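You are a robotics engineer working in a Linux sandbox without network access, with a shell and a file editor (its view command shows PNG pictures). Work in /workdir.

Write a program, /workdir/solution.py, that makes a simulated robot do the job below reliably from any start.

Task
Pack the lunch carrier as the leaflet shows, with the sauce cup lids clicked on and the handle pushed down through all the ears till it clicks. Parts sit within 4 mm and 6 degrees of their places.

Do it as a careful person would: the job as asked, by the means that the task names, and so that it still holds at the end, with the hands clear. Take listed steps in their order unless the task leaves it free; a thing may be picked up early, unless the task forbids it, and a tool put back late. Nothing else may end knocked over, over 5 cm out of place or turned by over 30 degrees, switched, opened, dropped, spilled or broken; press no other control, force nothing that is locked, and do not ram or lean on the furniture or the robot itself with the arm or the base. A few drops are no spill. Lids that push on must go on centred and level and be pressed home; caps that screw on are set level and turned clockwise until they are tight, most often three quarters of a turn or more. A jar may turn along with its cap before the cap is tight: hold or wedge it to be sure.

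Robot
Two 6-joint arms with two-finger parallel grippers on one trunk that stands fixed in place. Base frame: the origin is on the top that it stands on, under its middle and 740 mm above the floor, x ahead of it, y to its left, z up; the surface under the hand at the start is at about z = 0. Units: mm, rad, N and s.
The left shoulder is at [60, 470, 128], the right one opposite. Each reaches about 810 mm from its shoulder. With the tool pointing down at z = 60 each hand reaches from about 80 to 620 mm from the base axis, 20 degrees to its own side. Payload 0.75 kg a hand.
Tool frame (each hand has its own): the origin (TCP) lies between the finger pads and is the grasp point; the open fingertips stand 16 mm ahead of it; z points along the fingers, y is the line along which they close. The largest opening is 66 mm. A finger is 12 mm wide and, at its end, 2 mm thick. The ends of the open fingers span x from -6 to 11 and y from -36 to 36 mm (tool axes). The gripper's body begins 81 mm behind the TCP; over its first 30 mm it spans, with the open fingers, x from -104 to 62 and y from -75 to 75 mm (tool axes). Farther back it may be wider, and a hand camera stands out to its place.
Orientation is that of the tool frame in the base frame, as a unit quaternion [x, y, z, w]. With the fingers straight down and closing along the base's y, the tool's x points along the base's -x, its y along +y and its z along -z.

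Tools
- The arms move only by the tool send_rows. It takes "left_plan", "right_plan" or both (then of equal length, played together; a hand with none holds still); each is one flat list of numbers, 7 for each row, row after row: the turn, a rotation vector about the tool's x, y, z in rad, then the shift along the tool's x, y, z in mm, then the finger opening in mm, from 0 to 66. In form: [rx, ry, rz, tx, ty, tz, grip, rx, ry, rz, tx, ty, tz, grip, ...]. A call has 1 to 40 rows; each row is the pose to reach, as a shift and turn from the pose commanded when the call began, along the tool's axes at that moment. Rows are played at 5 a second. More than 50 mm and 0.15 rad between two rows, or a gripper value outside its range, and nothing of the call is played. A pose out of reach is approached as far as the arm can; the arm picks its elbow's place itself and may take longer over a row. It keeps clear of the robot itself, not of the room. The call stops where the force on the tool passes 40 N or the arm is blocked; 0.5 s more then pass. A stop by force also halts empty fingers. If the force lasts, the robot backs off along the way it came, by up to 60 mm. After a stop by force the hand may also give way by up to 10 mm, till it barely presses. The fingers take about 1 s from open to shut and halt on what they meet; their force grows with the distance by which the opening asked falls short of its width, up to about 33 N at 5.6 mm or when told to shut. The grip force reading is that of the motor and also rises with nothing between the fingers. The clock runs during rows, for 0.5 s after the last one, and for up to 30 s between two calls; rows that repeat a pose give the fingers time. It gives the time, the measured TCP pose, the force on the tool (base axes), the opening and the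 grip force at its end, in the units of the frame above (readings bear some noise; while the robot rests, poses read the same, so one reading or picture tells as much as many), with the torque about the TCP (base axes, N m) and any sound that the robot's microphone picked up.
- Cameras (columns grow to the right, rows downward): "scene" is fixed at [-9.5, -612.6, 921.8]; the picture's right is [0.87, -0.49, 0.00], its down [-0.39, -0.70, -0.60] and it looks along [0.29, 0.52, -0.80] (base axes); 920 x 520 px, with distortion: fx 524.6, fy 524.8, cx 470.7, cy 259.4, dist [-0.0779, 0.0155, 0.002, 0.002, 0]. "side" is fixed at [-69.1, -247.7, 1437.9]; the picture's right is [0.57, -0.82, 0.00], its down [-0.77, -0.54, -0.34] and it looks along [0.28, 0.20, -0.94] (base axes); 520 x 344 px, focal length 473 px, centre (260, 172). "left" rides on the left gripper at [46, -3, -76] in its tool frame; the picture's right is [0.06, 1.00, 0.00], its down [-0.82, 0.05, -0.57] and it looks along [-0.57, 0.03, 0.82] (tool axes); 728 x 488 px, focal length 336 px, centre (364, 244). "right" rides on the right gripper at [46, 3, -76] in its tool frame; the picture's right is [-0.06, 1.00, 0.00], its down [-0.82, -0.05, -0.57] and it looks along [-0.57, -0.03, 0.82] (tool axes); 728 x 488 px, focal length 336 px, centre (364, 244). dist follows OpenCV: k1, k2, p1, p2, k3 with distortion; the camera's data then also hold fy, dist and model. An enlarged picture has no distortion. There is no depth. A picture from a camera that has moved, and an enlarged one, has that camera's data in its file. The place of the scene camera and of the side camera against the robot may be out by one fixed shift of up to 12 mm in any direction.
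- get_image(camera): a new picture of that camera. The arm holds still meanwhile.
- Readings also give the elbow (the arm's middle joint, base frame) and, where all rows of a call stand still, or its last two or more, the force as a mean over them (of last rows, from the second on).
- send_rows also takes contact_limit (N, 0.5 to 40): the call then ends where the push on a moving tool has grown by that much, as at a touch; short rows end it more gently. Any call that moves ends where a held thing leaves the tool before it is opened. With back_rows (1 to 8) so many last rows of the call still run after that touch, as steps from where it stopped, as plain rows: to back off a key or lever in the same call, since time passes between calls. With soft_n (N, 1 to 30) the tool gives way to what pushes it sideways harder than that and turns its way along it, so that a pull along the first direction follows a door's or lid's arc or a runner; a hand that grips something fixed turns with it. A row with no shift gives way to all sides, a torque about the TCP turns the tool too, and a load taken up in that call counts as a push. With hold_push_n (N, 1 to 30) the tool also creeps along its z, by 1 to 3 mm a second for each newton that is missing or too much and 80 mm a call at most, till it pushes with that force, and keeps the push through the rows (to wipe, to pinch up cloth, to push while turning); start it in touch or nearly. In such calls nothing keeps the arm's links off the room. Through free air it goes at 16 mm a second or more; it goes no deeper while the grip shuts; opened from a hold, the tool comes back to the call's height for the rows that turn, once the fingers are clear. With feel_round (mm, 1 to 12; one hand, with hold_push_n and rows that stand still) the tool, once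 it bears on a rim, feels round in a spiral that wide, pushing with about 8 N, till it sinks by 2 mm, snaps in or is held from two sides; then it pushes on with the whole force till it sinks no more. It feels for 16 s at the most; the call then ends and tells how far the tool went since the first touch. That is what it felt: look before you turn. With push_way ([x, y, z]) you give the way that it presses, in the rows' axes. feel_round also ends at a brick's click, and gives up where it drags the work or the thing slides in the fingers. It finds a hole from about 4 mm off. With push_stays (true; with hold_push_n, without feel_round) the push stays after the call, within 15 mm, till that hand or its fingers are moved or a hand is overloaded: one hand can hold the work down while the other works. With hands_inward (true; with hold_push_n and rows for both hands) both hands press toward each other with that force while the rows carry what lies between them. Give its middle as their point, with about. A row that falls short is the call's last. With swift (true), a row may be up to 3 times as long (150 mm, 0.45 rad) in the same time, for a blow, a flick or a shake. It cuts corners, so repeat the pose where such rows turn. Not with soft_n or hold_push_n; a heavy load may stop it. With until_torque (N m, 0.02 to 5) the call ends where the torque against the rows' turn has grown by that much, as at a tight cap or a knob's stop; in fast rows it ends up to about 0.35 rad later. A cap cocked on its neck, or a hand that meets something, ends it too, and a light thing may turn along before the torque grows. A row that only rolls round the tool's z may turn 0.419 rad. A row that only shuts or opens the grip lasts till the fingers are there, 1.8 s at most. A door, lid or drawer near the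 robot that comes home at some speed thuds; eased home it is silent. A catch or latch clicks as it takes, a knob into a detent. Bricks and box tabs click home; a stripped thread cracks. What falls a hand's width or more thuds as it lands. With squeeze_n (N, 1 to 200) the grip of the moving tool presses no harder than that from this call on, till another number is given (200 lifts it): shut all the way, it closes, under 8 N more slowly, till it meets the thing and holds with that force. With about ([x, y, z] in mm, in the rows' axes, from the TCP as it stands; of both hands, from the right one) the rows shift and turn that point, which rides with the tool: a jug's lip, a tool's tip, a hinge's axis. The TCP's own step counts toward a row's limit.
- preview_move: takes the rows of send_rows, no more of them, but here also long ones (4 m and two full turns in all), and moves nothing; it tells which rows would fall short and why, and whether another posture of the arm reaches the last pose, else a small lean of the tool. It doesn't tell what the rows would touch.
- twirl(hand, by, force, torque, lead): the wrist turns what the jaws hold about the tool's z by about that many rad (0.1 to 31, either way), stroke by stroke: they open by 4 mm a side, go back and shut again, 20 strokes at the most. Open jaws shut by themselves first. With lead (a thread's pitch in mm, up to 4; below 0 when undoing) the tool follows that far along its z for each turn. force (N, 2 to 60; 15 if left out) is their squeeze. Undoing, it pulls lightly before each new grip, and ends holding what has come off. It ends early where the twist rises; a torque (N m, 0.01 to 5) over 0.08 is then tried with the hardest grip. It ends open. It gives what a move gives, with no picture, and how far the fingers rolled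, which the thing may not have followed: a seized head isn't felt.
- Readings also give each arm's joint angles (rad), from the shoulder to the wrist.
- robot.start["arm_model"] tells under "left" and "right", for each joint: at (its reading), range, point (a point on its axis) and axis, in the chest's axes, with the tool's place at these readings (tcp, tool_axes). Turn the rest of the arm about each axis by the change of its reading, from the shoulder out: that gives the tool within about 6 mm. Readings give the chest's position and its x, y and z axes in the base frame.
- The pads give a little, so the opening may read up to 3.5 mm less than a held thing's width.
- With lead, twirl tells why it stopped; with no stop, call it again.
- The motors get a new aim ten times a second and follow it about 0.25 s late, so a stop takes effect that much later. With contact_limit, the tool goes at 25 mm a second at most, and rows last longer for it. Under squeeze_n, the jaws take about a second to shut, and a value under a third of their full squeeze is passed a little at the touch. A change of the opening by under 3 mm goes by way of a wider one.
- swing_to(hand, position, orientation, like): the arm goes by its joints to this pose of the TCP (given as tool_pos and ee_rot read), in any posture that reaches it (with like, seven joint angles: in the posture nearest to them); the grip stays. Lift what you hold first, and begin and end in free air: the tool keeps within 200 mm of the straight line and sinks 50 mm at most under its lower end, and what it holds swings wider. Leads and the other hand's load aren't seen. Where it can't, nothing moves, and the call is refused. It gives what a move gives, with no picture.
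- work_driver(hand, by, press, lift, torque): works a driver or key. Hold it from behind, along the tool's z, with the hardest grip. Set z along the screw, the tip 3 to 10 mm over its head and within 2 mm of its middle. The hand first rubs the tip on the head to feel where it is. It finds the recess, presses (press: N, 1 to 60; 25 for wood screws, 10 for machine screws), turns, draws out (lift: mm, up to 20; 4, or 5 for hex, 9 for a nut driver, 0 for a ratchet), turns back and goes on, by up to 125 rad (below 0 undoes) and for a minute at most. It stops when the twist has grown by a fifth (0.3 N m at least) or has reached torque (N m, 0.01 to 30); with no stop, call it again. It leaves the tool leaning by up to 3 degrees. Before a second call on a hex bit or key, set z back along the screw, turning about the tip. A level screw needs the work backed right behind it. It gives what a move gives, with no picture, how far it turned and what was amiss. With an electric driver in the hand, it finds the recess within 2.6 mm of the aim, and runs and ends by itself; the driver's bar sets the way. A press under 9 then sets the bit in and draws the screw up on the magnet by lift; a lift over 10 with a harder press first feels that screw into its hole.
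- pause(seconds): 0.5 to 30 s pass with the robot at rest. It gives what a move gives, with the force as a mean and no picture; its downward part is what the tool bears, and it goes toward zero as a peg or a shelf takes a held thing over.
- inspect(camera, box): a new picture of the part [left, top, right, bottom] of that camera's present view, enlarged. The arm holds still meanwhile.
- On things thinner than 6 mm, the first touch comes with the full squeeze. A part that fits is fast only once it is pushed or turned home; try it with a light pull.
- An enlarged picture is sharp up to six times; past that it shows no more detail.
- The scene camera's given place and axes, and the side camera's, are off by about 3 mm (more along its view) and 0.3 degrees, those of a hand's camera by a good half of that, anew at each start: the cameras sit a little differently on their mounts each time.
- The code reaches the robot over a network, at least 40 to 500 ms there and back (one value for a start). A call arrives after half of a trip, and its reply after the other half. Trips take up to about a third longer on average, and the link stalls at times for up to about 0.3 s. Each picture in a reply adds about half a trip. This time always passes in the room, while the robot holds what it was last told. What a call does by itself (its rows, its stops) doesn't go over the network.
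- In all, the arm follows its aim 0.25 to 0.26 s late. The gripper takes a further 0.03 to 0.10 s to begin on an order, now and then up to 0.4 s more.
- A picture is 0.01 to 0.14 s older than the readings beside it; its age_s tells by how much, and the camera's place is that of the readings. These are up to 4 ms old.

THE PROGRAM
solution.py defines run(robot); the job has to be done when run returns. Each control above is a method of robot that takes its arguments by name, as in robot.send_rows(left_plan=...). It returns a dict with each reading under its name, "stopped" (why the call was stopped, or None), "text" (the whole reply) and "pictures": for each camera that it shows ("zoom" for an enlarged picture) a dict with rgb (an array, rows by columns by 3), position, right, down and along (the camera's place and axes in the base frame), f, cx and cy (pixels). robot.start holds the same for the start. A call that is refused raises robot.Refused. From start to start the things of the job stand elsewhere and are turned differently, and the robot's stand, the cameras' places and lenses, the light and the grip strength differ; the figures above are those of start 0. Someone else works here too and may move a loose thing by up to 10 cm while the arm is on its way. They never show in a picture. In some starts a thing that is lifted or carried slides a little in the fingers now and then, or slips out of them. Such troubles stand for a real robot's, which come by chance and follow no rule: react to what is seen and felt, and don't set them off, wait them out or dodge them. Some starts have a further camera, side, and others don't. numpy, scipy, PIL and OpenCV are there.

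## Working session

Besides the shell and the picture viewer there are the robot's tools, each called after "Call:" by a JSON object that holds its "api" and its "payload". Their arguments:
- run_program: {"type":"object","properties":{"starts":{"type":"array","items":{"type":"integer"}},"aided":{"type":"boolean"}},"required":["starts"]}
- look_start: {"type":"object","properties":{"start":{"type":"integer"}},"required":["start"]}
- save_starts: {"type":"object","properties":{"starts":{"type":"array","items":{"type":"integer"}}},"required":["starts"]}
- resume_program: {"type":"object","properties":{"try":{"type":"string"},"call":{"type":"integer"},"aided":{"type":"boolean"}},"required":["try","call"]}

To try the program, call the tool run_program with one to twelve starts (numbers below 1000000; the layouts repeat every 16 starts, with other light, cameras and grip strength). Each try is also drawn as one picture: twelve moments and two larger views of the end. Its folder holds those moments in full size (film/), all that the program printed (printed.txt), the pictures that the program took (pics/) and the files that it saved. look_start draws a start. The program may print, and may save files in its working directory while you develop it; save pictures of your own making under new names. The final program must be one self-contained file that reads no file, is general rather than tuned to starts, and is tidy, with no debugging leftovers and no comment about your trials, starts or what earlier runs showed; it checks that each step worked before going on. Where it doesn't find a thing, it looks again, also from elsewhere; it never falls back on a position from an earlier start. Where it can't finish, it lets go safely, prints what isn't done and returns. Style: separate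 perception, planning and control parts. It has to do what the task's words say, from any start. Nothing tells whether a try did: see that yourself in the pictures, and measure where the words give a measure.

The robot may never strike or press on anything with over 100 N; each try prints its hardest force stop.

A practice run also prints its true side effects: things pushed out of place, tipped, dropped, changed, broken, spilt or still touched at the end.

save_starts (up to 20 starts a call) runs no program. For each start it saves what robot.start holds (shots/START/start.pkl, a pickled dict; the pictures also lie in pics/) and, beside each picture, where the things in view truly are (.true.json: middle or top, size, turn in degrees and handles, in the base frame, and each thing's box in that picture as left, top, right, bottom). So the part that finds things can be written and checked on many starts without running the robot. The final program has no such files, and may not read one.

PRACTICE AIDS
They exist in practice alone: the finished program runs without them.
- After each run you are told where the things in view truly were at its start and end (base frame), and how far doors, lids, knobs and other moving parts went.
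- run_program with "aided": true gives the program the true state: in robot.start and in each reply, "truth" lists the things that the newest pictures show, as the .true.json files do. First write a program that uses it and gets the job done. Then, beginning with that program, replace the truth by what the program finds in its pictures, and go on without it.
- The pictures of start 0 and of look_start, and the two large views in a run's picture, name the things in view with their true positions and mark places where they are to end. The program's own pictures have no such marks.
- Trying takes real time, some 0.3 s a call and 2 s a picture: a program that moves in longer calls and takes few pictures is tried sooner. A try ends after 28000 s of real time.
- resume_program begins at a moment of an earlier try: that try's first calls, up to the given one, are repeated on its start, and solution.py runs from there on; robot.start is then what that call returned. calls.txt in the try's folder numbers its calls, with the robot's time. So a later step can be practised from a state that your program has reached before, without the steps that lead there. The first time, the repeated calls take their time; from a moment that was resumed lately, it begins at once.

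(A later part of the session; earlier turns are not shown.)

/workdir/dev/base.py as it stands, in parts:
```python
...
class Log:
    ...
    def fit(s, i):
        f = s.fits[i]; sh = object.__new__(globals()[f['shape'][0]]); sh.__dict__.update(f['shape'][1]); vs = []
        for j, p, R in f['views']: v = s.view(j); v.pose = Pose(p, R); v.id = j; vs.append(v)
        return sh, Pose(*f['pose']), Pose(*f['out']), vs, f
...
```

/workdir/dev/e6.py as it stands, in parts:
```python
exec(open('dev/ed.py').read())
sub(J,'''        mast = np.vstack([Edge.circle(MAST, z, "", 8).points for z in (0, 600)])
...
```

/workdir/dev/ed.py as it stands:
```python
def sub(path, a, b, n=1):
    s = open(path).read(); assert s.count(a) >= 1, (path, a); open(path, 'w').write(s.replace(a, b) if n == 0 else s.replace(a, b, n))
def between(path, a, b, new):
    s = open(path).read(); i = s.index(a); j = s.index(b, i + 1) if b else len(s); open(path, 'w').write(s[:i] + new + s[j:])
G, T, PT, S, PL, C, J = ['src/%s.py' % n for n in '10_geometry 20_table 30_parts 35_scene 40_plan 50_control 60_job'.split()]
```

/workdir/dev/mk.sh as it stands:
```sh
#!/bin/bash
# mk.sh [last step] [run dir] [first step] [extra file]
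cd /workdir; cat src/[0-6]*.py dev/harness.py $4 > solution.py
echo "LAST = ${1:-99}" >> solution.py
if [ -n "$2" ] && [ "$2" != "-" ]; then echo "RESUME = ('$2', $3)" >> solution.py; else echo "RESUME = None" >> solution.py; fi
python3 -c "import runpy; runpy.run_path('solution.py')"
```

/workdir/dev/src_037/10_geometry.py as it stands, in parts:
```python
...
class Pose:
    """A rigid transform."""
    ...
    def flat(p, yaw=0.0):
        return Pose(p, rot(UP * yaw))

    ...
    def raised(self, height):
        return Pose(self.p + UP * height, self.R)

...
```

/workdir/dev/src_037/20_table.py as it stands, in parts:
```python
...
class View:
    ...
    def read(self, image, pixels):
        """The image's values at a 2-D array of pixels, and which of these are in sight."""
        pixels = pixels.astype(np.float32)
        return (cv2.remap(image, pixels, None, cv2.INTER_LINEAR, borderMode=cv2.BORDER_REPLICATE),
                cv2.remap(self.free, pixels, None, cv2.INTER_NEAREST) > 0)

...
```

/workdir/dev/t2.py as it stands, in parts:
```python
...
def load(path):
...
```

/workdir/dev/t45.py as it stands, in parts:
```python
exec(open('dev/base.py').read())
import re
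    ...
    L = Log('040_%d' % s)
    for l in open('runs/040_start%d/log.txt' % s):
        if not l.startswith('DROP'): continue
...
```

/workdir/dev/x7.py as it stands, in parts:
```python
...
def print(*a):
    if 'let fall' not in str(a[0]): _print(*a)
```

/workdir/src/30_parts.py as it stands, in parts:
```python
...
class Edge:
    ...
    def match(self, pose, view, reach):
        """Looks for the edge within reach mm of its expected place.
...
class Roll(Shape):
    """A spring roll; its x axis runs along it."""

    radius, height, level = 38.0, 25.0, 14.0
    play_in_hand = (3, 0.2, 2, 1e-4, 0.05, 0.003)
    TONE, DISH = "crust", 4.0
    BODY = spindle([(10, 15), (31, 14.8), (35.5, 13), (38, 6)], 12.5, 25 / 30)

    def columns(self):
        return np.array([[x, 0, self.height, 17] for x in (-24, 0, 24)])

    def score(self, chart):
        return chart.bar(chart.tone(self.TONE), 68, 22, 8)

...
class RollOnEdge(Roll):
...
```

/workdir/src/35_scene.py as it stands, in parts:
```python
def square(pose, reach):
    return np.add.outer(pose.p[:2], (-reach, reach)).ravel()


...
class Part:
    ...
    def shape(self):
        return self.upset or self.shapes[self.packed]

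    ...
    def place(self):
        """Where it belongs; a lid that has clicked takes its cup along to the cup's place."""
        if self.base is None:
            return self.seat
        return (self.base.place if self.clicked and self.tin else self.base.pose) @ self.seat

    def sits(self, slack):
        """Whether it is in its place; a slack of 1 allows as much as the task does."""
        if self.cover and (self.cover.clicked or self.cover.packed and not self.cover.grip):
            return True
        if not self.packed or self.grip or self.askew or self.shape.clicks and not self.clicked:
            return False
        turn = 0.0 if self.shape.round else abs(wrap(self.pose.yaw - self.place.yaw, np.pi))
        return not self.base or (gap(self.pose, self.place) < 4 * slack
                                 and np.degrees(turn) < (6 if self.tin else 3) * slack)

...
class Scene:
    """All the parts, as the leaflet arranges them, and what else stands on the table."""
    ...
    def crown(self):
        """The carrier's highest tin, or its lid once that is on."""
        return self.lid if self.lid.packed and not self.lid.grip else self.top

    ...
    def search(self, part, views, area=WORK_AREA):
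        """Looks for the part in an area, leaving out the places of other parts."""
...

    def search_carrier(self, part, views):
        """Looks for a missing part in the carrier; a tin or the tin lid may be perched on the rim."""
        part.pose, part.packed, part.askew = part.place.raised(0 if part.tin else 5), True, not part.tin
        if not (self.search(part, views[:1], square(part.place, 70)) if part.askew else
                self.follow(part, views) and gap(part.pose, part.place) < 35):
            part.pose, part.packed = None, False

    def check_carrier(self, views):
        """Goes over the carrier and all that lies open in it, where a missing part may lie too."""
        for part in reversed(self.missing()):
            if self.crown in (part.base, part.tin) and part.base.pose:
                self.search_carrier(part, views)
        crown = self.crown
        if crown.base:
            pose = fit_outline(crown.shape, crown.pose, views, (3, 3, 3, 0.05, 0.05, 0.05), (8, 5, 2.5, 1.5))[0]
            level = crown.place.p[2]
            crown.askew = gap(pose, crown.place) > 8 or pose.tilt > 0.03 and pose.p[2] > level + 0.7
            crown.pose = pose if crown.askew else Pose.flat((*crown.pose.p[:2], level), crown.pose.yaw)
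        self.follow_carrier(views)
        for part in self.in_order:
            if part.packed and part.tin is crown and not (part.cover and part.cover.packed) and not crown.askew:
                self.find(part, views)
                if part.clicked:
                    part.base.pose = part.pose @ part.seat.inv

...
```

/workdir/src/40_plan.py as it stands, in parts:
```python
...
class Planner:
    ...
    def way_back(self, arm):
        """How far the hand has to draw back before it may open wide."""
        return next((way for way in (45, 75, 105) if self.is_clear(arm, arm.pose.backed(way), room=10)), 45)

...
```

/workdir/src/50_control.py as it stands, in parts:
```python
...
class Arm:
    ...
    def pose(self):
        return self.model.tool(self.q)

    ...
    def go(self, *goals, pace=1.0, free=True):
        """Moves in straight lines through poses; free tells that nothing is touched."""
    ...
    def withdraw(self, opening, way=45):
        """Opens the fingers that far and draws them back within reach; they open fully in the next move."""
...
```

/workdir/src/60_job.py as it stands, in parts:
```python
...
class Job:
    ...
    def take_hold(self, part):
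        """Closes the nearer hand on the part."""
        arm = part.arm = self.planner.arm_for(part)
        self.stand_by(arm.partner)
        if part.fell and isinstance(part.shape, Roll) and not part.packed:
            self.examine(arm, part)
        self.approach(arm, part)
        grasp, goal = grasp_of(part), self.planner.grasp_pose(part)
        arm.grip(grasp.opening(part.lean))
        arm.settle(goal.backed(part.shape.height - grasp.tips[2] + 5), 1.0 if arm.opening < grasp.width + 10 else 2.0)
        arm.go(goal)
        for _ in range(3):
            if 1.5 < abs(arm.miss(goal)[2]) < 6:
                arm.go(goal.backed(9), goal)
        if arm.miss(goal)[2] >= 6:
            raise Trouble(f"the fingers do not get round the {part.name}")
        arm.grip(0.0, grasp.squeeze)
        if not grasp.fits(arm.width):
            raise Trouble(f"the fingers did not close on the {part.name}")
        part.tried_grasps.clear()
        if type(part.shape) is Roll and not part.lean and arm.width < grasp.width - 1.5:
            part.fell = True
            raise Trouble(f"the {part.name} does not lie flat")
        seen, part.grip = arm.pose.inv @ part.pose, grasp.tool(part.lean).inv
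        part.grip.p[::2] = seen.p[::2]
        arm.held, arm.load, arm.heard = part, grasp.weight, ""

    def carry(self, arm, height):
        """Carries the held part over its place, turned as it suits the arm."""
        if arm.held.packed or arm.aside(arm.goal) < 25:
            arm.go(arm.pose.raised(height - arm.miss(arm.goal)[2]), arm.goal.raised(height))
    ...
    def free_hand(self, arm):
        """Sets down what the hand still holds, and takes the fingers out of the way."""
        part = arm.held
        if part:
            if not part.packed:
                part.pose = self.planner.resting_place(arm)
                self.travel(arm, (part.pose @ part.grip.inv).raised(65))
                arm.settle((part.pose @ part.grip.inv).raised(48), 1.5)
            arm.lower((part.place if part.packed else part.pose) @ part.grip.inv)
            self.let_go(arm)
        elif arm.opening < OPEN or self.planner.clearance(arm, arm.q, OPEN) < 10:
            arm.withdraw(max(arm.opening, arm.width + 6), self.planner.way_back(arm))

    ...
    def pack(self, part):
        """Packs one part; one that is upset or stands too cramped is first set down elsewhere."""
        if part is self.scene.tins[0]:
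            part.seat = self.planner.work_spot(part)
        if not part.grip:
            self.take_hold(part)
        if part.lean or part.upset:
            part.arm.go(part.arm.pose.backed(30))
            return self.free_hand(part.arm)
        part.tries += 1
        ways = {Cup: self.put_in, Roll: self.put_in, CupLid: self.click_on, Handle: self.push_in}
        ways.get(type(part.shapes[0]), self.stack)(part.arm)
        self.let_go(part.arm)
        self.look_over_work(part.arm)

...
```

View /workdir/view/a.png

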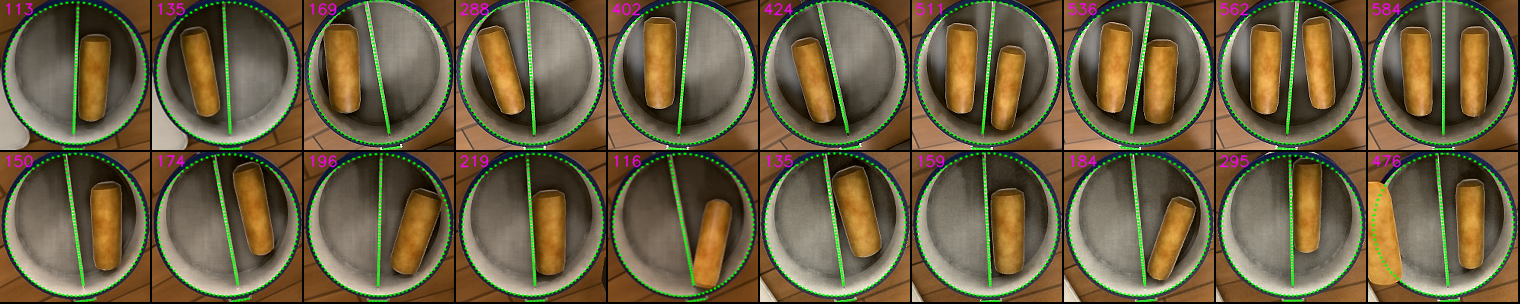

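```bash
cd /workdir && python - <<'EOF'
exec(open('dev/ed.py').read())
between(S, '    def search_carrier', '    def check_carrier', '''    def search_carrier(self, part, view):
        """Looks from above for a missing part in the carrier; a tin or the tin lid may be perched on the rim."""
        area = square(self.crown.pose, 45 if part.tin else 70)
        part.pose, part.packed, part.askew = part.place.raised(0 if part.tin else 5), True, not part.tin
        if not self.search(part, [view], area):
            part.pose, part.packed = None, False

''')
sub(S, "self.search_carrier(part, views)", "self.search_carrier(part, views[0])")
sub(S, "if not self.packed or self.grip or self.askew or self.shape", "if not self.packed or self.grip or self.askew or self.fell or self.shape")
sub(J, "        part.tries += 1\n", "        part.tries, part.fell = part.tries + 1, False\n")
sub(J, "arm.withdraw(max(arm.opening, arm.width + 6), self.planner.way_back(arm))", "arm.withdraw(arm.opening or arm.width + 4, self.planner.way_back(arm))")
sub(J, '''        arm.held, arm.load, arm.heard = part, grasp.weight, ""
''', '''        arm.held, arm.load, arm.heard = part, grasp.weight, ""
        if isinstance(part.shape, PackedRoll) and arm.width < Roll.FLAT:
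            part.upset, part.packed, part.fell = RollOnEdge(), False, True
            arm.go(arm.pose.raised(35))
''')
sub(J, "and arm.width < grasp.width - 1.5:", "and arm.width < Roll.FLAT:")
sub(PT, '''    """A spring roll; its x axis runs along it."""
''', '''    """A spring roll; its x axis runs along it. Lying flat it is wider than FLAT."""
''')
sub(PT, 'TONE, DISH = "crust", 4.0', 'TONE, DISH, FLAT = "crust", 4.0, 28.5')
EOF
cat > dev/t46.py <<'EOF'
exec(open('dev/base.py').read())
import re, collections
res = collections.Counter()
for d in sorted(glob.glob('runs/02[45]_*')):
    L = Log(d[5:].replace('_start', '_')); lines = open(d + '/log.txt').read().split('\n'); got = []
    for l in lines:
        m = re.match(r'STEP (\d+) .* after call (\d+)', l)
        if not m or not 2 <= int(m.group(1)) <= 11: continue
        k, n = int(m.group(1)), int(m.group(2))
        ii = [i for i, f in enumerate(L.fits) if f['n'] == n and f['shape'][0] == 'Tin' and len(f['views']) == 2]
        if not ii or k in got: continue
        got.append(k); sh, _, tin, vs, f = L.fit(ii[-1])
        for there, j in ((True, k - 2), (False, k - 1)):
            sc = Scene()
            if j in (0, 10): continue
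            sc.tins[0].seat = Pose.flat((*tin.p[:2], 0), tin.yaw)
            for p in sc.in_order[:j]: p.pose = p.place; p.packed = True; p.clicked = p.shape.clicks
            part = sc.in_order[j]; sc.search_carrier(part, vs[0]); res[part.name, there, part.packed] += 1
            if there != part.packed: print(d, k, part.name, there, part.pose and (part.place.inv @ part.pose).p)
for k in sorted(res): print(k, res[k])
EOF
python dev/t46.py; python - <<'EOF'
import pickle
L = pickle.load(open('/workdir/runs/040_start2/log.pkl', 'rb'))
for n, name, kw, r in L['log'][42:48]: print(n, name, r.get('time'), r.get('right_tool_pos'), r.get('right_wrist_force'), r.get('right_width'))
EOF
grep -h "grip #.*force [5-9]\.[0-9]$" runs/040*/log.txt | awk '{printf "%s ", $5}'
```

```text
('cream tin', False, False) 24
('cream tin', True, True) 24
('sauce cup', False, False) 48
('sauce cup', True, True) 48
('sauce cup lid', False, False) 48
('sauce cup lid', True, True) 48
('spring roll', False, False) 48
('spring roll', True, True) 48
('tin lid', False, False) 24
('yellow tin', False, False) 24
('yellow tin', True, True) 24
43 send_rows 75.0 [258.6, -27.4, 89.7] [-0.9, -0.3, 2.2] 19.8
44 send_rows 77.4 [259.2, -27.8, 71.8] [0.3, 1.9, 3.8] 19.8
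45 send_rows 79.9 [266.6, -14.3, 63.5] [4.7, 10.9, 21.8] 19.1
46 send_rows 81.2 [263.2, -27.4, 37.9] [2.6, 2.4, 5.3] 25.1
47 send_rows 84.0 [262.6, -29.6, 78.0] [-0.2, -0.2, -4.6] 25.1
48 send_rows 86.7 [259.0, -53.0, 204.7] [-1.4, -0.5, -5.2] 65.3
29.8 27.6 29.7 29.7 30.0 30.0 24.6 25.2 24.3 24.6 24.6 24.3 29.7 29.7 28.1 27.7 28.1 28.1 24.8 30.0 24.4 24.8 24.4 29.6 27.7 24.6 30.0 
```

```bash
cd /workdir && sed -i "s/^DROPS = .*/DROPS = {'spring roll': 3}; SKIP = (1, 2, 3, 4); FAR = 25/" dev/x7.py && dev/mk.sh 8 - 0 dev/x7.py && cat > dev/drops.sh <<'EOF'
for d in runs/$1_*; do echo == $d; grep "^DROP\|TROUBLE" $d/log.txt | grep -v "let fall" | cut -c1-130 | sed "s/'advance', //g; s/   TROUBLE//; s/spring //; s/'run', 'work', 'work', //; s/DROP //" | uniq -c | sed 's/^ *//' | head -14; grep "TRUE" $d/log.txt | tail -1 | sed 's/.*tin [^;]*;//' | cut -c1-200; done
EOF
```

```text
(no output)
```

Call:
{"api": "run_program", "payload": {"starts": [1,7,11,14], "aided": true}}

```text
start 1: the program ran to its end; ended at 540 s after 310 calls; force stops 0; side effects: lc roll0 is still touched; picture: runs/041_start1/film.png
truly, at the start (base frame, mm): teal tin middle [278.0, 42.0, 26.0], turned -99.0 degrees; cream tin middle [198.0, 241.0, 26.0], turned 113.0 degrees; yellow tin middle [372.0, 230.0, 26.0], turned 97.0 degrees; tin lid middle [429.0, -245.0, 17.0], turned 5.0 degrees; sauce cup middle [444.0, 401.0, 16.0], turned -25.0 degrees; spring roll middle [176.0, -303.0, 13.0], turned -54.0 degrees; sauce cup middle [516.0, 321.0, 16.0], turned 67.0 degrees; spring roll middle [118.0, -79.0, 13.0], turned 0.0 degrees; sauce cup lid middle [272.0, 392.0, 6.0], turned -132.0 degrees; sauce cup lid middle [407.0, 524.0, 6.0], turned -51.0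 degrees; carrier handle middle [489.0, -66.0, 107.0], turned -67.0 degrees; leaflet middle [666.0, 274.0, 133.0], turned -88.0 degrees
truly, at the end (base frame, mm): teal tin middle [244.0, 16.0, 26.0], turned -17.0 degrees; cream tin middle [245.0, 15.0, 72.0], turned 159.0 degrees; yellow tin middle [372.0, 230.0, 26.0], turned 97.0 degrees; tin lid middle [429.0, -245.0, 17.0], turned 5.0 degrees; sauce cup middle [444.0, 401.0, 16.0], turned -25.0 degrees; spring roll middle [252.0, -332.0, 274.0], turned -90.0 degrees; sauce cup middle [516.0, 321.0, 16.0], turned 67.0 degrees; spring roll middle [254.0, 38.0, 66.0], turned 157.0 degrees; sauce cup lid middle [272.0, 392.0, 6.0], turned -132.0 degrees; sauce cup lid middle [407.0, 524.0, 6.0], turned -51.0 degrees; carrier handle middle [489.0, -66.0, 107.0], turned -67.0 degrees; square dish middle [257.0, -145.0, 4.0], turned -90.0 degrees; handle holder middle [491.0, -65.0, 25.0], turned -67.0 degrees
Trying again: stopped in row 5 (right hand): the held thing left the tool; the commanded pose is now the measured one
Trying again: the spring roll is not to be seen
Trying again: stopped in row 5 (right hand): the held thing left the tool; the commanded pose is now the measured one
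Trying again: stopped in row 6 (right hand): the held thing left the tool; the commanded pose is now the measured one
Trying again: the right arm does not reach that far
Trying again: the right arm does not reach that far
Trying again: the right arm does not reach that far
The right hand may not be clear: the right arm does not reach that far
Stopped: the right arm does not reach that far. Not done: spring roll, yellow tin, tin lid, carrier handle.
sur 1 6 7 rec 7 rec rec 7 rec 7 rec 7 rec 7 rec 7 8 rec 8 rec rec rec | calls 310 real 750

start 7: the program ran to its end; ended at 442 s after 243 calls; force stops 0; side effects: none; picture: runs/041_start7/film.png
truly, at the start (base frame, mm): teal tin middle [181.0, -75.0, 26.0], turned -28.0 degrees; cream tin middle [163.0, 140.0, 26.0], turned -172.0 degrees; yellow tin middle [379.0, 122.0, 26.0], turned -89.0 degrees; tin lid middle [536.0, -386.0, 17.0], turned 61.0 degrees; sauce cup middle [316.0, 261.0, 16.0], turned -121.0 degrees; spring roll middle [82.0, -263.0, 13.0], turned -4.0 degrees; sauce cup middle [479.0, 290.0, 16.0], turned 86.0 degrees; spring roll middle [277.0, -279.0, 17.0], turned -41.0 degrees; sauce cup lid middle [400.0, 293.0, 6.0], turned -108.0 degrees; sauce cup lid middle [202.0, 343.0, 6.0], turned -83.0 degrees; carrier handle middle [425.0, -159.0, 107.0], turned -88.0 degrees; square dish middle [278.0, -259.0, 4.0], turned -82.0 degrees; leaflet middle [660.0, 143.0, 133.0], turned -92.0 degrees
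truly, at the end (base frame, mm): teal tin middle [236.0, -4.0, 26.0], turned -23.0 degrees; cream tin middle [236.0, -4.0, 72.0], turned 156.0 degrees; yellow tin middle [379.0, 122.0, 26.0], turned -89.0 degrees; tin lid middle [536.0, -386.0, 17.0], turned 61.0 degrees; sauce cup middle [316.0, 261.0, 16.0], turned -121.0 degrees; spring roll middle [82.0, -263.0, 13.0], turned -4.0 degrees; sauce cup middle [479.0, 290.0, 16.0], turned 86.0 degrees; spring roll middle [296.0, -148.0, 15.0], turned -87.0 degrees; sauce cup lid middle [400.0, 293.0, 6.0], turned -108.0 degrees; sauce cup lid middle [202.0, 343.0, 6.0], turned -83.0 degrees; carrier handle middle [425.0, -159.0, 107.0], turned -88.0 degrees; square dish middle [278.0, -258.0, 4.0], turned -82.0 degrees; handle holder middle [428.0, -159.0, 25.0], turned -88.0 degrees
Trying again: not to be seen: cream tin
Trying again: the right arm does not reach that far
Trying again: the right arm does not reach that far
Trying again: the right arm does not reach that far
Stopped: the right arm does not reach that far. Not done: spring roll, spring roll, yellow tin, tin lid, carrier handle.
sur rec sur 1 6 7 rec 7 rec 7 rec 7 rec rec rec | calls 243 real 596

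start 11: the program ran to its end; ended at 290 s after 151 calls; force stops 0; side effects: lc roll1 is still touched; picture: runs/041_start11/film.png
truly, at the start (base frame, mm): teal tin middle [224.0, -47.0, 26.0], turned 86.0 degrees; cream tin middle [125.0, 151.0, 26.0], turned 38.0 degrees; yellow tin middle [433.0, 53.0, 26.0], turned -95.0 degrees; tin lid middle [384.0, -466.0, 17.0], turned 59.0 degrees; sauce cup middle [308.0, 148.0, 16.0], turned 49.0 degrees; spring roll middle [110.0, -262.0, 13.0], turned -19.0 degrees; sauce cup middle [286.0, 415.0, 16.0], turned 162.0 degrees; spring roll middle [257.0, -235.0, 17.0], turned 162.0 degrees; sauce cup lid middle [141.0, 327.0, 6.0], turned 55.0 degrees; sauce cup lid middle [428.0, 277.0, 6.0], turned 45.0 degrees; carrier handle middle [457.0, -171.0, 107.0], turned -95.0 degrees; square dish middle [274.0, -265.0, 4.0], turned -69.0 degrees; leaflet middle [655.0, 118.0, 133.0], turned -95.0 degrees
truly, at the end (base frame, mm): teal tin middle [197.0, -2.0, 26.0], turned -17.0 degrees; cream tin middle [196.0, -2.0, 72.0], turned -16.0 degrees; yellow tin middle [433.0, 53.0, 26.0], turned -95.0 degrees; tin lid middle [384.0, -466.0, 17.0], turned 59.0 degrees; sauce cup middle [308.0, 148.0, 16.0], turned 49.0 degrees; spring roll middle [110.0, -262.0, 13.0], turned -19.0 degrees; sauce cup middle [286.0, 415.0, 16.0], turned 162.0 degrees; spring roll middle [210.0, -347.0, 272.0], turned -91.0 degrees; sauce cup lid middle [141.0, 327.0, 6.0], turned 55.0 degrees; sauce cup lid middle [428.0, 277.0, 6.0], turned 45.0 degrees; carrier handle middle [457.0, -171.0, 107.0], turned -95.0 degrees; square dish middle [274.0, -265.0, 4.0], turned -69.0 degrees; handle holder middle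 [460.0, -171.0, 25.0], turned -95.0 degrees
Trying again: a pose is out of reach
Trying again: a pose is out of reach
Trying again: a pose is out of reach
The right hand may not be clear: a pose is out of reach
Stopped: a pose is out of reach. Not done: spring roll, spring roll, yellow tin, tin lid, carrier handle.
sur 1 6 7 rec 7 rec rec rec | calls 151 real 426

start 14: the program ran to its end; ended at 1122 s after 559 calls; force stops 0; side effects: none; picture: runs/041_start14/film.png
truly, at the start (base frame, mm): teal tin middle [227.0, -20.0, 26.0], turned 20.0 degrees; cream tin middle [171.0, 169.0, 26.0], turned -63.0 degrees; yellow tin middle [436.0, 87.0, 26.0], turned 157.0 degrees; tin lid middle [508.0, -342.0, 17.0], turned 11.0 degrees; sauce cup middle [386.0, 290.0, 16.0], turned 111.0 degrees; spring roll middle [90.0, -166.0, 13.0], turned -29.0 degrees; sauce cup middle [314.0, 219.0, 16.0], turned -99.0 degrees; spring roll middle [73.0, -243.0, 13.0], turned -171.0 degrees; sauce cup lid middle [298.0, 330.0, 6.0], turned 57.0 degrees; sauce cup lid middle [472.0, 259.0, 6.0], turned -13.0 degrees; carrier handle middle [457.0, -109.0, 107.0], turned -98.0 degrees; leaflet middle [658.0, 235.0, 133.0], turned -95.0 degrees; square dish middle [257.0, -195.0, 4.0], turned -90.0 degrees
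truly, at the end (base frame, mm): teal tin middle [198.0, -11.0, 26.0], turned -17.0 degrees; cream tin middle [198.0, -12.0, 72.0], turned -17.0 degrees; yellow tin middle [436.0, 87.0, 26.0], turned 157.0 degrees; tin lid middle [508.0, -342.0, 17.0], turned 11.0 degrees; sauce cup middle [386.0, 290.0, 16.0], turned 111.0 degrees; spring roll middle [206.0, 9.0, 66.0], turned 163.0 degrees; sauce cup middle [314.0, 219.0, 16.0], turned -99.0 degrees; spring roll middle [189.0, -35.0, 66.0], turned -17.0 degrees; sauce cup lid middle [298.0, 330.0, 6.0], turned 57.0 degrees; sauce cup lid middle [472.0, 259.0, 6.0], turned -13.0 degrees; carrier handle middle [457.0, -109.0, 107.0], turned -98.0 degrees; square dish middle [257.0, -195.0, 4.0], turned -90.0 degrees; handle holder middle [460.0, -110.0, 25.0], turned -98.0 degrees
Trying again: the spring roll is not to be seen
Trying again: the spring roll is not to be seen
sur 1 6 7 rec 7 rec 7 rec 7 7 7 rec sur 7 8 rec 8 rec 8 8 8 rec sur 8 rec 8 | calls 559 real 1397
```

```bash
cd /workdir && bash dev/drops.sh 041
```

```text
== runs/041_start1
1 roll d 23 -> [ -6. -28.  -6.] yaw -26 tilt 180 call 113
1  ('stopped in row 5 (right hand): the held thing left the tool; the commanded pose is now the measured one',) ['carry', 
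1  ('the roll is not to be seen',) ['recover', 'look_over_work', 'check_carrier', 'find']
1 roll d 21 -> [-13. -30.  -4.] yaw -23 tilt 24 call 165
1  ('stopped in row 5 (right hand): the held thing left the tool; the commanded pose is now the measured one',) ['carry', 
1  ('stopped in row 6 (right hand): the held thing left the tool; the commanded pose is now the measured one',) ['carry', 
1 roll d 9 -> [ -8. -23.  -6.] yaw -6 tilt 0 call 235
1 roll d 21 -> [-1. 20. -5.] yaw 0 tilt 138 call 288
1  ('the right arm does not reach that far',) ['pack', 'free_hand', 'travel', 'route']
3  ('the right arm does not reach that far',) ['recover', 'free_hand', 'travel', 'route']
1  ('the right arm does not reach that far',) ['run', 'run', 'stand_clear', 'free_hand', 'travel', 'route']
 spring roll [-1.2 19.9 67. ] yaw 0 tilt 138; spring roll [ -0.5 -23.8  66. ] yaw -2 tilt 0
== runs/041_start11
1 roll d 6 -> [-8. 24. -5.] yaw 16 tilt 42 call 115
5  ('a pose is out of reach',) ['free_hand', 'settle', 'g', 'go', 'follow', 'play']
 spring roll [-8.3 23.6 67. ] yaw 16 tilt 42
== runs/041_start14
1 roll d 4 -> [ 4. 25. -6.] yaw -1 tilt 0 call 131
1 roll d 14 -> [ 2. 24. -6.] yaw 8 tilt 180 call 154
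1 roll d 18 -> [-4. 25. -5.] yaw 0 tilt 42 call 176
1  ('the roll is not to be seen',) ['work', 'pack', 'take_hold', 'examine']
1 roll d 11 -> [ 12. -30.  -5.] yaw 28 tilt 42 call 351
1 roll d 8 -> [  9. -19.  -5.] yaw 0 tilt 42 call 377
1  ('the roll is not to be seen',) ['work', 'pack', 'take_hold', 'examine']
1 roll d 6 -> [  5. -26.  -6.] yaw -2 tilt 0 call 523
 spring roll [ 1.5 22.4 66. ] yaw 0 tilt 0; spring roll [ -1.9 -24.6  66. ] yaw 0 tilt 0
== runs/041_start7
1  ('not to be seen: cream tin',) ['survey']
1 roll d 16 -> [ -3. -24.  -6.] yaw 12 tilt 180 call 155
1 roll d 20 -> [ -2. -32.  -6.] yaw -9 tilt 0 call 178
1 roll d 19 -> [  4. -24.  -5.] yaw -16 tilt 138 call 204
1  ('the right arm does not reach that far',) ['pack', 'free_hand', 'travel', 'route']
3  ('the right arm does not reach that far',) ['recover', 'free_hand', 'travel', 'route']
 spring roll [  3.9 -24.4  67. ] yaw -16 tilt 138
```

```bash
cd /workdir; ls; ls src dev; wc -l src/*.py; cat dev/mk.sh; cat dev/x7.py
```

```text
dev
pics
runs
shots
solution.py
src
src_v1
start0
view
dev:
a1.py
a10.py
a11.py
a12.py
a13.py
a14.py
a2.py
a3.py
a4.py
a5.py
a6.py
a7.py
a8.py
a9.py
at.py
base.py
chg.py
cl.py
cl2.py
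cl3.py
drops.sh
e1.py
e2.py
e3.py
e4.py
e5.py
e6.py
ed.py
ev.py
fake.py
foot.py
fv.py
fv2.py
gb.py
h1.py
h2.py
harness.py
j32.py
jl.py
judge.py
kin.py
lib0.py
margins.py
mem.py
mk.sh
mont.py
pr.py
r1.py
r2.py
r3.py
r4.py
r5.py
r6.py
reg.py
rel.py
replay.py
rolls.py
sl.py
slips.py
sol.py
src_016
src_029
src_030
src_032
src_037
sv_1.pkl
sv_13.pkl
sv_2.pkl
sv_6.pkl
t1.py
t2.py
t3.py
t31.py
t32.py
t33.py
t34.py
t35.py
t36.py
t37.py
t38.py
t39.py
t4.py
t40.py
t41.py
t42.py
t43.py
t44.py
t45.py
t46.py
t5.py
t6.py
t7.py
t8.py
t9.py
tile.py
tr.py
true0.pkl
u1.py
u2.py
u3.py
u4.py
u5.py
u6.py
u7.py
u8.py
u9.py
ups.pkl
ups_mk.py
views0.pkl
x.py
x1.py
x2.py
x2a.py
x2b.py
x3.py
x4.py
x5.py
x6.py
x7.py

src:
00_head.py
05_sizes.py
10_geometry.py
20_table.py
30_parts.py
35_scene.py
40_plan.py
50_control.py
60_job.py
    15 src/00_head.py
    11 src/05_sizes.py
   241 src/10_geometry.py
   242 src/20_table.py
   533 src/30_parts.py
   257 src/35_scene.py
   288 src/40_plan.py
   227 src/50_control.py
   370 src/60_job.py
  2184 total
#!/bin/bash
# mk.sh [last step] [run dir] [first step] [extra file]
cd /workdir; cat src/[0-6]*.py dev/harness.py $4 > solution.py
echo "LAST = ${1:-99}" >> solution.py
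if [ -n "$2" ] && [ "$2" != "-" ]; then echo "RESUME = ('$2', $3)" >> solution.py; else echo "RESUME = None" >> solution.py; fi
python3 -c "import runpy; runpy.run_path('solution.py')"
# fixture: parts are let fall over the carrier, beside their places
DROPS = {'spring roll': 3}; SKIP = (1, 2, 3, 4); FAR = 25
_carry = Job.carry
def carry(job, arm, height):
    part = arm.held; _carry(job, arm, height)
    part.drops = getattr(part, 'drops', 0) + 1
    if part.drops > DROPS.get(part.name, 0): return
    rng = np.random.default_rng(int(abs(arm.pose.p[0]) * 1000)); d = rng.uniform(3, FAR); a = arm.outward * rng.uniform(0, 2.2)
    arm.go(Pose(arm.goal.raised(height).p + d * heading(a), arm.goal.R).turned(rng.normal() * 0.1))
    arm.grip(arm.width + 8); arm.grip(arm.opening); arm.heard += 'left the tool'; part.packed = False; part.tries = 0; job.troubles = max(job.troubles - 3, 0)
    SPY.get_image(camera=arm.partner.side); T = SPY.truth; b = next((t for t in T if t['name'] == job.scene.top.name), None)
    if b:
        B = Pose.flat(b['centre'], np.radians(b['yaw'])); t = min((t for t in T if t['name'] == part.name), key=lambda t: np.hypot(*(arm.pose @ part.grip.p - t['centre'])[:2]), default=None)
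        if t: print('DROP', part.name, 'd %.0f' % d, '->', (B.inv @ t['centre']).round(), 'yaw %.0f' % np.degrees(wrap(np.radians(t['yaw']) - B.yaw, np.pi)), 'tilt', t['tilt'], 'call', SPY.n)
    raise Trouble('let fall')
Job.carry = carry
_done = Part.done
Part.done = property(lambda s: getattr(s, 'skip', False) or _done.fget(s))
Job.MOST_TROUBLES = 4
_init = Scene.__init__
def init(s):
    _init(s)
    for k in SKIP: s.in_order[k].skip = True
Scene.__init__ = init
_print = print
def print(*a):
    if 'let fall' not in str(a[0]): _print(*a)
```

```bash
cd /workdir; cat src/60_job.py
```

```text
# ======================================================================================
# The job
# ======================================================================================

class Job:
    """Packs the carrier part by part, and repeats what did not work."""

    MOST_TROUBLES = 14

    def __init__(self, robot):
        self.robot = robot
        self.arms = left, right = Arm(robot, "left"), Arm(robot, "right")
        left.partner, right.partner = right, left
        self.scene = Scene()
        self.planner = Planner(self.scene, self.arms)
        self.whole_scene = View(robot.start["pictures"]["scene"])
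        self.table = None
        self.troubles, self.troubled = 0, False

    def work(self):
        while self.scene.to_do() or self.troubled:
            self.advance()
        self.stand_clear()

    def advance(self):
        """Takes the next step."""
        try:
            if self.troubled:
                self.recover()
                self.troubled = False
            elif self.scene.missing():
                self.survey()
            else:
                self.pack(self.scene.to_do()[0])
        except (Trouble, self.robot.Refused) as trouble:
            self.troubles, self.troubled = self.troubles + 1, True
            if self.troubles > self.MOST_TROUBLES:
                raise
            print(f"Trying again: {trouble}")

    def recover(self):
        """Frees the hands, and looks at the carrier if a hand was near it; the handle is kept for another try."""
        for arm in self.arms:
            self.check_hold(arm)
            if arm.held and self.scene.to_do() == [arm.held] and not self.scene.missing():
                continue
            self.free_hand(arm)
            if self.scene.top.packed and gap(arm.pose, self.scene.top.pose) < 130:
                self.look_over_work(arm)

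    def stand_clear(self):
        for action in (self.check_hold, self.free_hand, self.stand_by):
            for arm in self.arms:
                try:
                    action(arm)
                except (Trouble, self.robot.Refused) as trouble:
                    print(f"The {arm.side} hand may not be clear: {trouble}")

    # Looking

    def scene_view(self, points):
        view = View(self.robot.inspect(camera="scene", box=self.whole_scene.box_around(points))["pictures"]["zoom"])
        if self.table:
            view.pose, view.wood = self.table.camera, self.table.wood
        for body in (rod(*MAST), *self.arms[0].limbs, *self.arms[1].limbs):
            view.hide(body)
        return view

    def survey(self):
        """Looks over the whole table, each time from other places."""
        views = [self.scene_view([(x, y + side, 0) for x in (30, 600) for side in (-150, 150)])
                 for y in (-420, -140, 140, 420)]
        if self.table is None:
            self.table = Table(views)
            self.whole_scene.pose = self.table.camera
        views += [arm.look(self.table) for arm in self.arms]
        for poses in self.planner.survey_poses():
            follow({arm: self.planner.route(arm, pose) for arm, pose in zip(self.arms, poses)}, pace=1.5)
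            views += [arm.look(self.table) for arm in self.arms]
        self.scene.survey(views)
        if self.scene.missing() and self.scene.top.packed:
            self.look_over_work(self.arms[self.troubles % 2])
        if self.scene.missing():
            raise Trouble("not to be seen: " + ", ".join(part.name for part in self.scene.missing()))

    def look_at_work(self, arm):
        """Pictures of the carrier from the working hand and from the other one.

        They tell how a held part sits in the hand, and are given with that part blanked out."""
        part = arm.held
        around = self.scene.work_level @ rod(10 * UP, 65 * UP, 85)
        if part:
            around = np.vstack([around, arm.pose @ part.grip @ (1.15 * part.shape.hull())])
        views = [arm.look(self.table), arm.partner.look_closely(around)]
        views[1].hide_fingers(arm.pose, arm.width)
        if part:
            telling = views[1:] if part is self.scene.handle else views
            if not part.refit_grip([view.within(arm.pose) for view in part.sight(telling)]) and part.tries < 2:
                raise Trouble(f"the {part.name} is not to be seen in the hand")
            for view in views:
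                view.hide(arm.pose @ part.grip @ part.shape.hull())
        return views

    def look_over_work(self, arm):
        """Checks the carrier with an empty hand."""
        self.stand_by(arm.partner)
        if self.scene.handle.packed:
            self.scene.check_handle(self.look_at_work(arm)[1:])
        else:
            self.travel(arm, self.planner.over_work(arm))
            self.scene.check_carrier(self.look_at_work(arm))

    def examine(self, arm, roll):
        """Looks at a fallen roll from above and from both sides, to tell how it lies."""
        roll.upset, views = None, []
        self.planner.face(arm, roll)
        for pose in (*self.planner.slant_overlooks(arm, roll), self.planner.overlook(arm, roll)):
            self.travel(arm, pose)
            arm.look(self.table)
            views.append(arm.look_closely(roll.pose @ (1.4 * roll.shape.hull())))
        if not roll.refit_side(views):
            roll.pose = None
            raise Trouble(f"the {roll.name} is not to be seen")

    def measure_handle(self, arm):
        """Has the other hand look at the held handle and the carrier from three sides."""
        handle, views = arm.held, []
        around = np.vstack([arm.pose @ handle.grip @ (1.1 * handle.shape.hull()),
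                            self.scene.lid.pose @ self.scene.lid.shape.hull()])
        for pose in self.planner.side_lookouts(arm.partner):
            self.travel(arm.partner, pose)
            arm.partner.look(self.table)
            views.append(arm.partner.look_closely(np.vstack([around, around - 15 * UP])))
            views[-1].hide_fingers(arm.pose, arm.width)
        handle.find_legs([view.within(arm.pose) for view in views])
        self.scene.follow_carrier(views)

    # Moving

    def travel(self, arm, goal):
        follow({arm: self.planner.route(arm, goal)}, pace=0.9 if arm.held else 1.7)

    def stand_by(self, arm):
        """Takes the hand out of the way, to where it watches the work."""
        lookout = self.planner.lookout(arm)
        if self.table and np.linalg.norm(arm.miss(lookout, (-100, 0, 0))) > 30:
            self.travel(arm, lookout)
            arm.look(self.table)

    def approach(self, arm, part):
        """Brings the hand close over the part, following it if it has been moved."""
        grasp = grasp_of(part)
        for _ in range(4):
            self.planner.face(arm, part)
            before = part.pose
            part.tried_grasps.append(before @ grasp.tool(part.lean))
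            self.travel(arm, self.planner.overlook(arm, part))
            views = [arm.look(self.table)]
            self.scene.find(part, views)
            if gap(before, part.pose) < 10 and abs(wrap(before.yaw - part.pose.yaw)) < 0.2:
                close = self.planner.grasp_pose(part).backed(part.shape.height - grasp.tips[2] + 25)
                if not self.planner.is_clear(arm, close, [part], room=18):
                    arm.grip(max(grasp.opening(part.lean), 36))
                arm.go(close, pace=1.7)
                views.append(arm.look(self.table))
                if part.refit(views[1:], least=0.3) and part.refit(views, least=0.3):
                    return
        raise Trouble(f"the {part.name} does not stay where it is seen")

    def take_hold(self, part):
        """Closes the nearer hand on the part."""
        arm = part.arm = self.planner.arm_for(part)
        self.stand_by(arm.partner)
        if part.fell and isinstance(part.shape, Roll) and not part.packed:
            self.examine(arm, part)
        self.approach(arm, part)
        grasp, goal = grasp_of(part), self.planner.grasp_pose(part)
        arm.grip(grasp.opening(part.lean))
        arm.settle(goal.backed(part.shape.height - grasp.tips[2] + 5), 1.0 if arm.opening < grasp.width + 10 else 2.0)
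        arm.go(goal)
        for _ in range(3):
            if 1.5 < abs(arm.miss(goal)[2]) < 6:
                arm.go(goal.backed(9), goal)
        if arm.miss(goal)[2] >= 6:
            raise Trouble(f"the fingers do not get round the {part.name}")
        arm.grip(0.0, grasp.squeeze)
        if not grasp.fits(arm.width):
            raise Trouble(f"the fingers did not close on the {part.name}")
        part.tried_grasps.clear()
        if type(part.shape) is Roll and not part.lean and arm.width < Roll.FLAT:
            part.fell = True
            raise Trouble(f"the {part.name} does not lie flat")
        seen, part.grip = arm.pose.inv @ part.pose, grasp.tool(part.lean).inv
        part.grip.p[::2] = seen.p[::2]
        arm.held, arm.load, arm.heard = part, grasp.weight, ""
        if isinstance(part.shape, PackedRoll) and arm.width < Roll.FLAT:
            part.upset, part.packed, part.fell = RollOnEdge(), False, True
            arm.go(arm.pose.raised(35))

    def carry(self, arm, height):
        """Carries the held part over its place, turned as it suits the arm."""
        if arm.held.packed or arm.aside(arm.goal) < 25:
            arm.go(arm.pose.raised(height - arm.miss(arm.goal)[2]), arm.goal.raised(height))
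        else:
            arm.go(arm.pose.raised(75 if arm.held is self.scene.handle else 55))
            self.planner.turn_seat(arm, height)
            self.travel(arm, arm.goal.raised(height))

    def bring(self, arm, height):
        """Carries the held part over its place, and makes sure that all is ready for it."""
        part = arm.held
        self.carry(arm, height)
        part.clicked |= part.shape.clicks and arm.heard_click
        views = self.look_at_work(arm)
        if part.base:
            self.scene.follow_carrier(views)
            if part.base.cover is part and not part.clicked:
                self.scene.find(part.base, views)
        else:
            self.scene.refresh([arm.partner.look(self.table), views[0]])
        if self.scene.to_do()[0] is not part or not part.base and not self.planner.is_free(part.place):
            part.packed = part.clicked
            raise Trouble(f"the place of the {part.name} is not ready")
        part.packed = True

    def home_in(self, arm, height, within):
        """Holds the part close over its place, till a fresh look agrees."""
        for slack in (0.4, 0.6, 1.0, 1.5):
            arm.settle(arm.goal.raised(height), within)
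            self.look_at_work(arm)
            if arm.aside(arm.goal) < within + slack:
                return
        raise Trouble(f"the {arm.held.name} does not come over its place")

    def press_home(self, arm, most):
        """Presses the held part down, no harder than it takes to click; tells whether it did."""
        part, pressed = arm.held, 0
        while not arm.heard_click and pressed < most:
            arm.press(4, part.grip.p)
            pressed += 4
        if pressed:
            arm.press(-pressed, part.grip.p)
        part.clicked |= arm.heard_click
        return part.clicked

    def let_go(self, arm):
        part, pose, opening = arm.held, arm.pose @ arm.held.grip, arm.width + grasp_of(arm.held).release
        level = part.place.p[2] if part.packed else part.shape.foot
        part.pose = Pose.flat(np.r_[pose.p[:2], level], pose.yaw)
        part.grip = part.upset = arm.held = None
        arm.withdraw(opening)

    def check_hold(self, arm):
        """Notes what has become of the held part after a step was broken off."""
        part = arm.held
        if part:
            part.clicked |= part.shape.clicks and arm.heard_click
            if arm.heard_slip or not grasp_of(part).fits(arm.width):
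                part.grip = part.upset = arm.held = None
                part.pose, part.fell = part.place if part.packed else None, True

    def free_hand(self, arm):
        """Sets down what the hand still holds, and takes the fingers out of the way."""
        part = arm.held
        if part:
            if not part.packed:
                part.pose = self.planner.resting_place(arm)
                self.travel(arm, (part.pose @ part.grip.inv).raised(65))
                arm.settle((part.pose @ part.grip.inv).raised(48), 1.5)
            arm.lower((part.place if part.packed else part.pose) @ part.grip.inv)
            self.let_go(arm)
        elif arm.opening < OPEN or self.planner.clearance(arm, arm.q, OPEN) < 10:
            arm.withdraw(arm.opening or arm.width + 4, self.planner.way_back(arm))

    # The steps

    def pack(self, part):
        """Packs one part; one that is upset or stands too cramped is first set down elsewhere."""
        if part is self.scene.tins[0]:
            part.seat = self.planner.work_spot(part)
        if not part.grip:
            self.take_hold(part)
        if part.lean or part.upset:
            part.arm.go(part.arm.pose.backed(30))
            return self.free_hand(part.arm)
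        part.tries, part.fell = part.tries + 1, False
        ways = {Cup: self.put_in, Roll: self.put_in, CupLid: self.click_on, Handle: self.push_in}
        ways.get(type(part.shapes[0]), self.stack)(part.arm)
        self.let_go(part.arm)
        self.look_over_work(part.arm)

    def stack(self, arm):
        part = arm.held
        self.bring(arm, 35 if part is self.scene.lid else 60)
        self.home_in(arm, 10, 1.0 if part.base else 4.0)
        arm.sink_to(arm.goal.raised(-3))

    def put_in(self, arm):
        """Sets a part into a tin, or lets it go just above the floor where the fingers have no room."""
        part = arm.held
        self.bring(arm, 65)
        arm.settle(arm.goal.raised(48), 2.0)
        tips = (part.tin.pose.inv @ arm.goal @ (0, 0, TIP))[2]
        height = 0.0 if part.shape.round else Tin.DIVIDER - 8 - tips
        self.home_in(arm, height + 9, 1.0)
        arm.sink_to(arm.goal.raised(height))

    def click_on(self, arm):
        """Presses a lid on its cup; then shifts both to the cup's place if they have strayed."""
        lid = arm.held
        for force in (12, 16, 20, 24):
            if not lid.clicked:
                self.bring(arm, 55)
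            if lid.clicked:
                return self.put_in(arm)
            arm.settle(arm.goal.raised(26), 2.0)
            self.home_in(arm, 12, 0.8)
            arm.sink_to(arm.goal.raised(-1))
            if self.press_home(arm, force if arm.miss(arm.goal)[2] < 5 else 0):
                break
        else:
            lid.packed = False
            raise Trouble(f"the {lid.name} does not click")
        for _ in range(3):
            if arm.aside(arm.goal) > 1.6:
                arm.settle(arm.goal.raised(7), 0.9)
                arm.sink_to(arm.goal.raised(0.5))

    def push_in(self, arm):
        """Leads the handle's legs down through the ears, tin by tin, till they click."""
        handle = arm.held
        first, *others = [tin.pose.p[2] + Tin.EAR - handle.place.p[2] for tin in reversed(self.scene.tins)]
        if not handle.clicked:
            self.carry(arm, first + 28)
            self.measure_handle(arm)
            self.home_in(arm, first + 17, 0.9)
            if not self.passes(arm, first):
                arm.go(arm.pose.raised(25))
                raise Trouble(f"the {handle.name} does not go into the ears")
            handle.packed = True
            for height in others:
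                self.thread(arm, height)
            arm.go(arm.goal, free=False)
        if not self.press_home(arm, 28):
            raise Trouble(f"the {handle.name} does not click")

    def passes(self, arm, height):
        """Lowers the handle's tips; tells whether they pass the ears at this height above its place."""
        arm.sink_to(arm.goal.raised(height - 10))
        return arm.miss(arm.goal)[2] < height - 6

    def thread(self, arm, height):
        """Gets the handle's tips through a lower pair of ears, trying to both sides."""
        for attempt, shift in enumerate((0, 1, -1, 2, -2)):
            goal = arm.held.place @ Pose((shift, 0, height)) @ arm.held.grip.inv
            arm.go(*([goal.raised(24)] if attempt else []), goal.raised(13), free=False)
            if self.passes(arm, height):
                return
        raise Trouble("the handle does not go through the ears")


def run(robot):
    job = Job(robot)
    try:
        job.work()
    except Exception as trouble:
        job.stand_clear()
        print(f"Stopped: {trouble}. Not done: " + ", ".join(part.name for part in job.scene.to_do()) + ".")
    for part in job.scene.doubtful():
        print(f"The {part.name} may not sit right.")
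```

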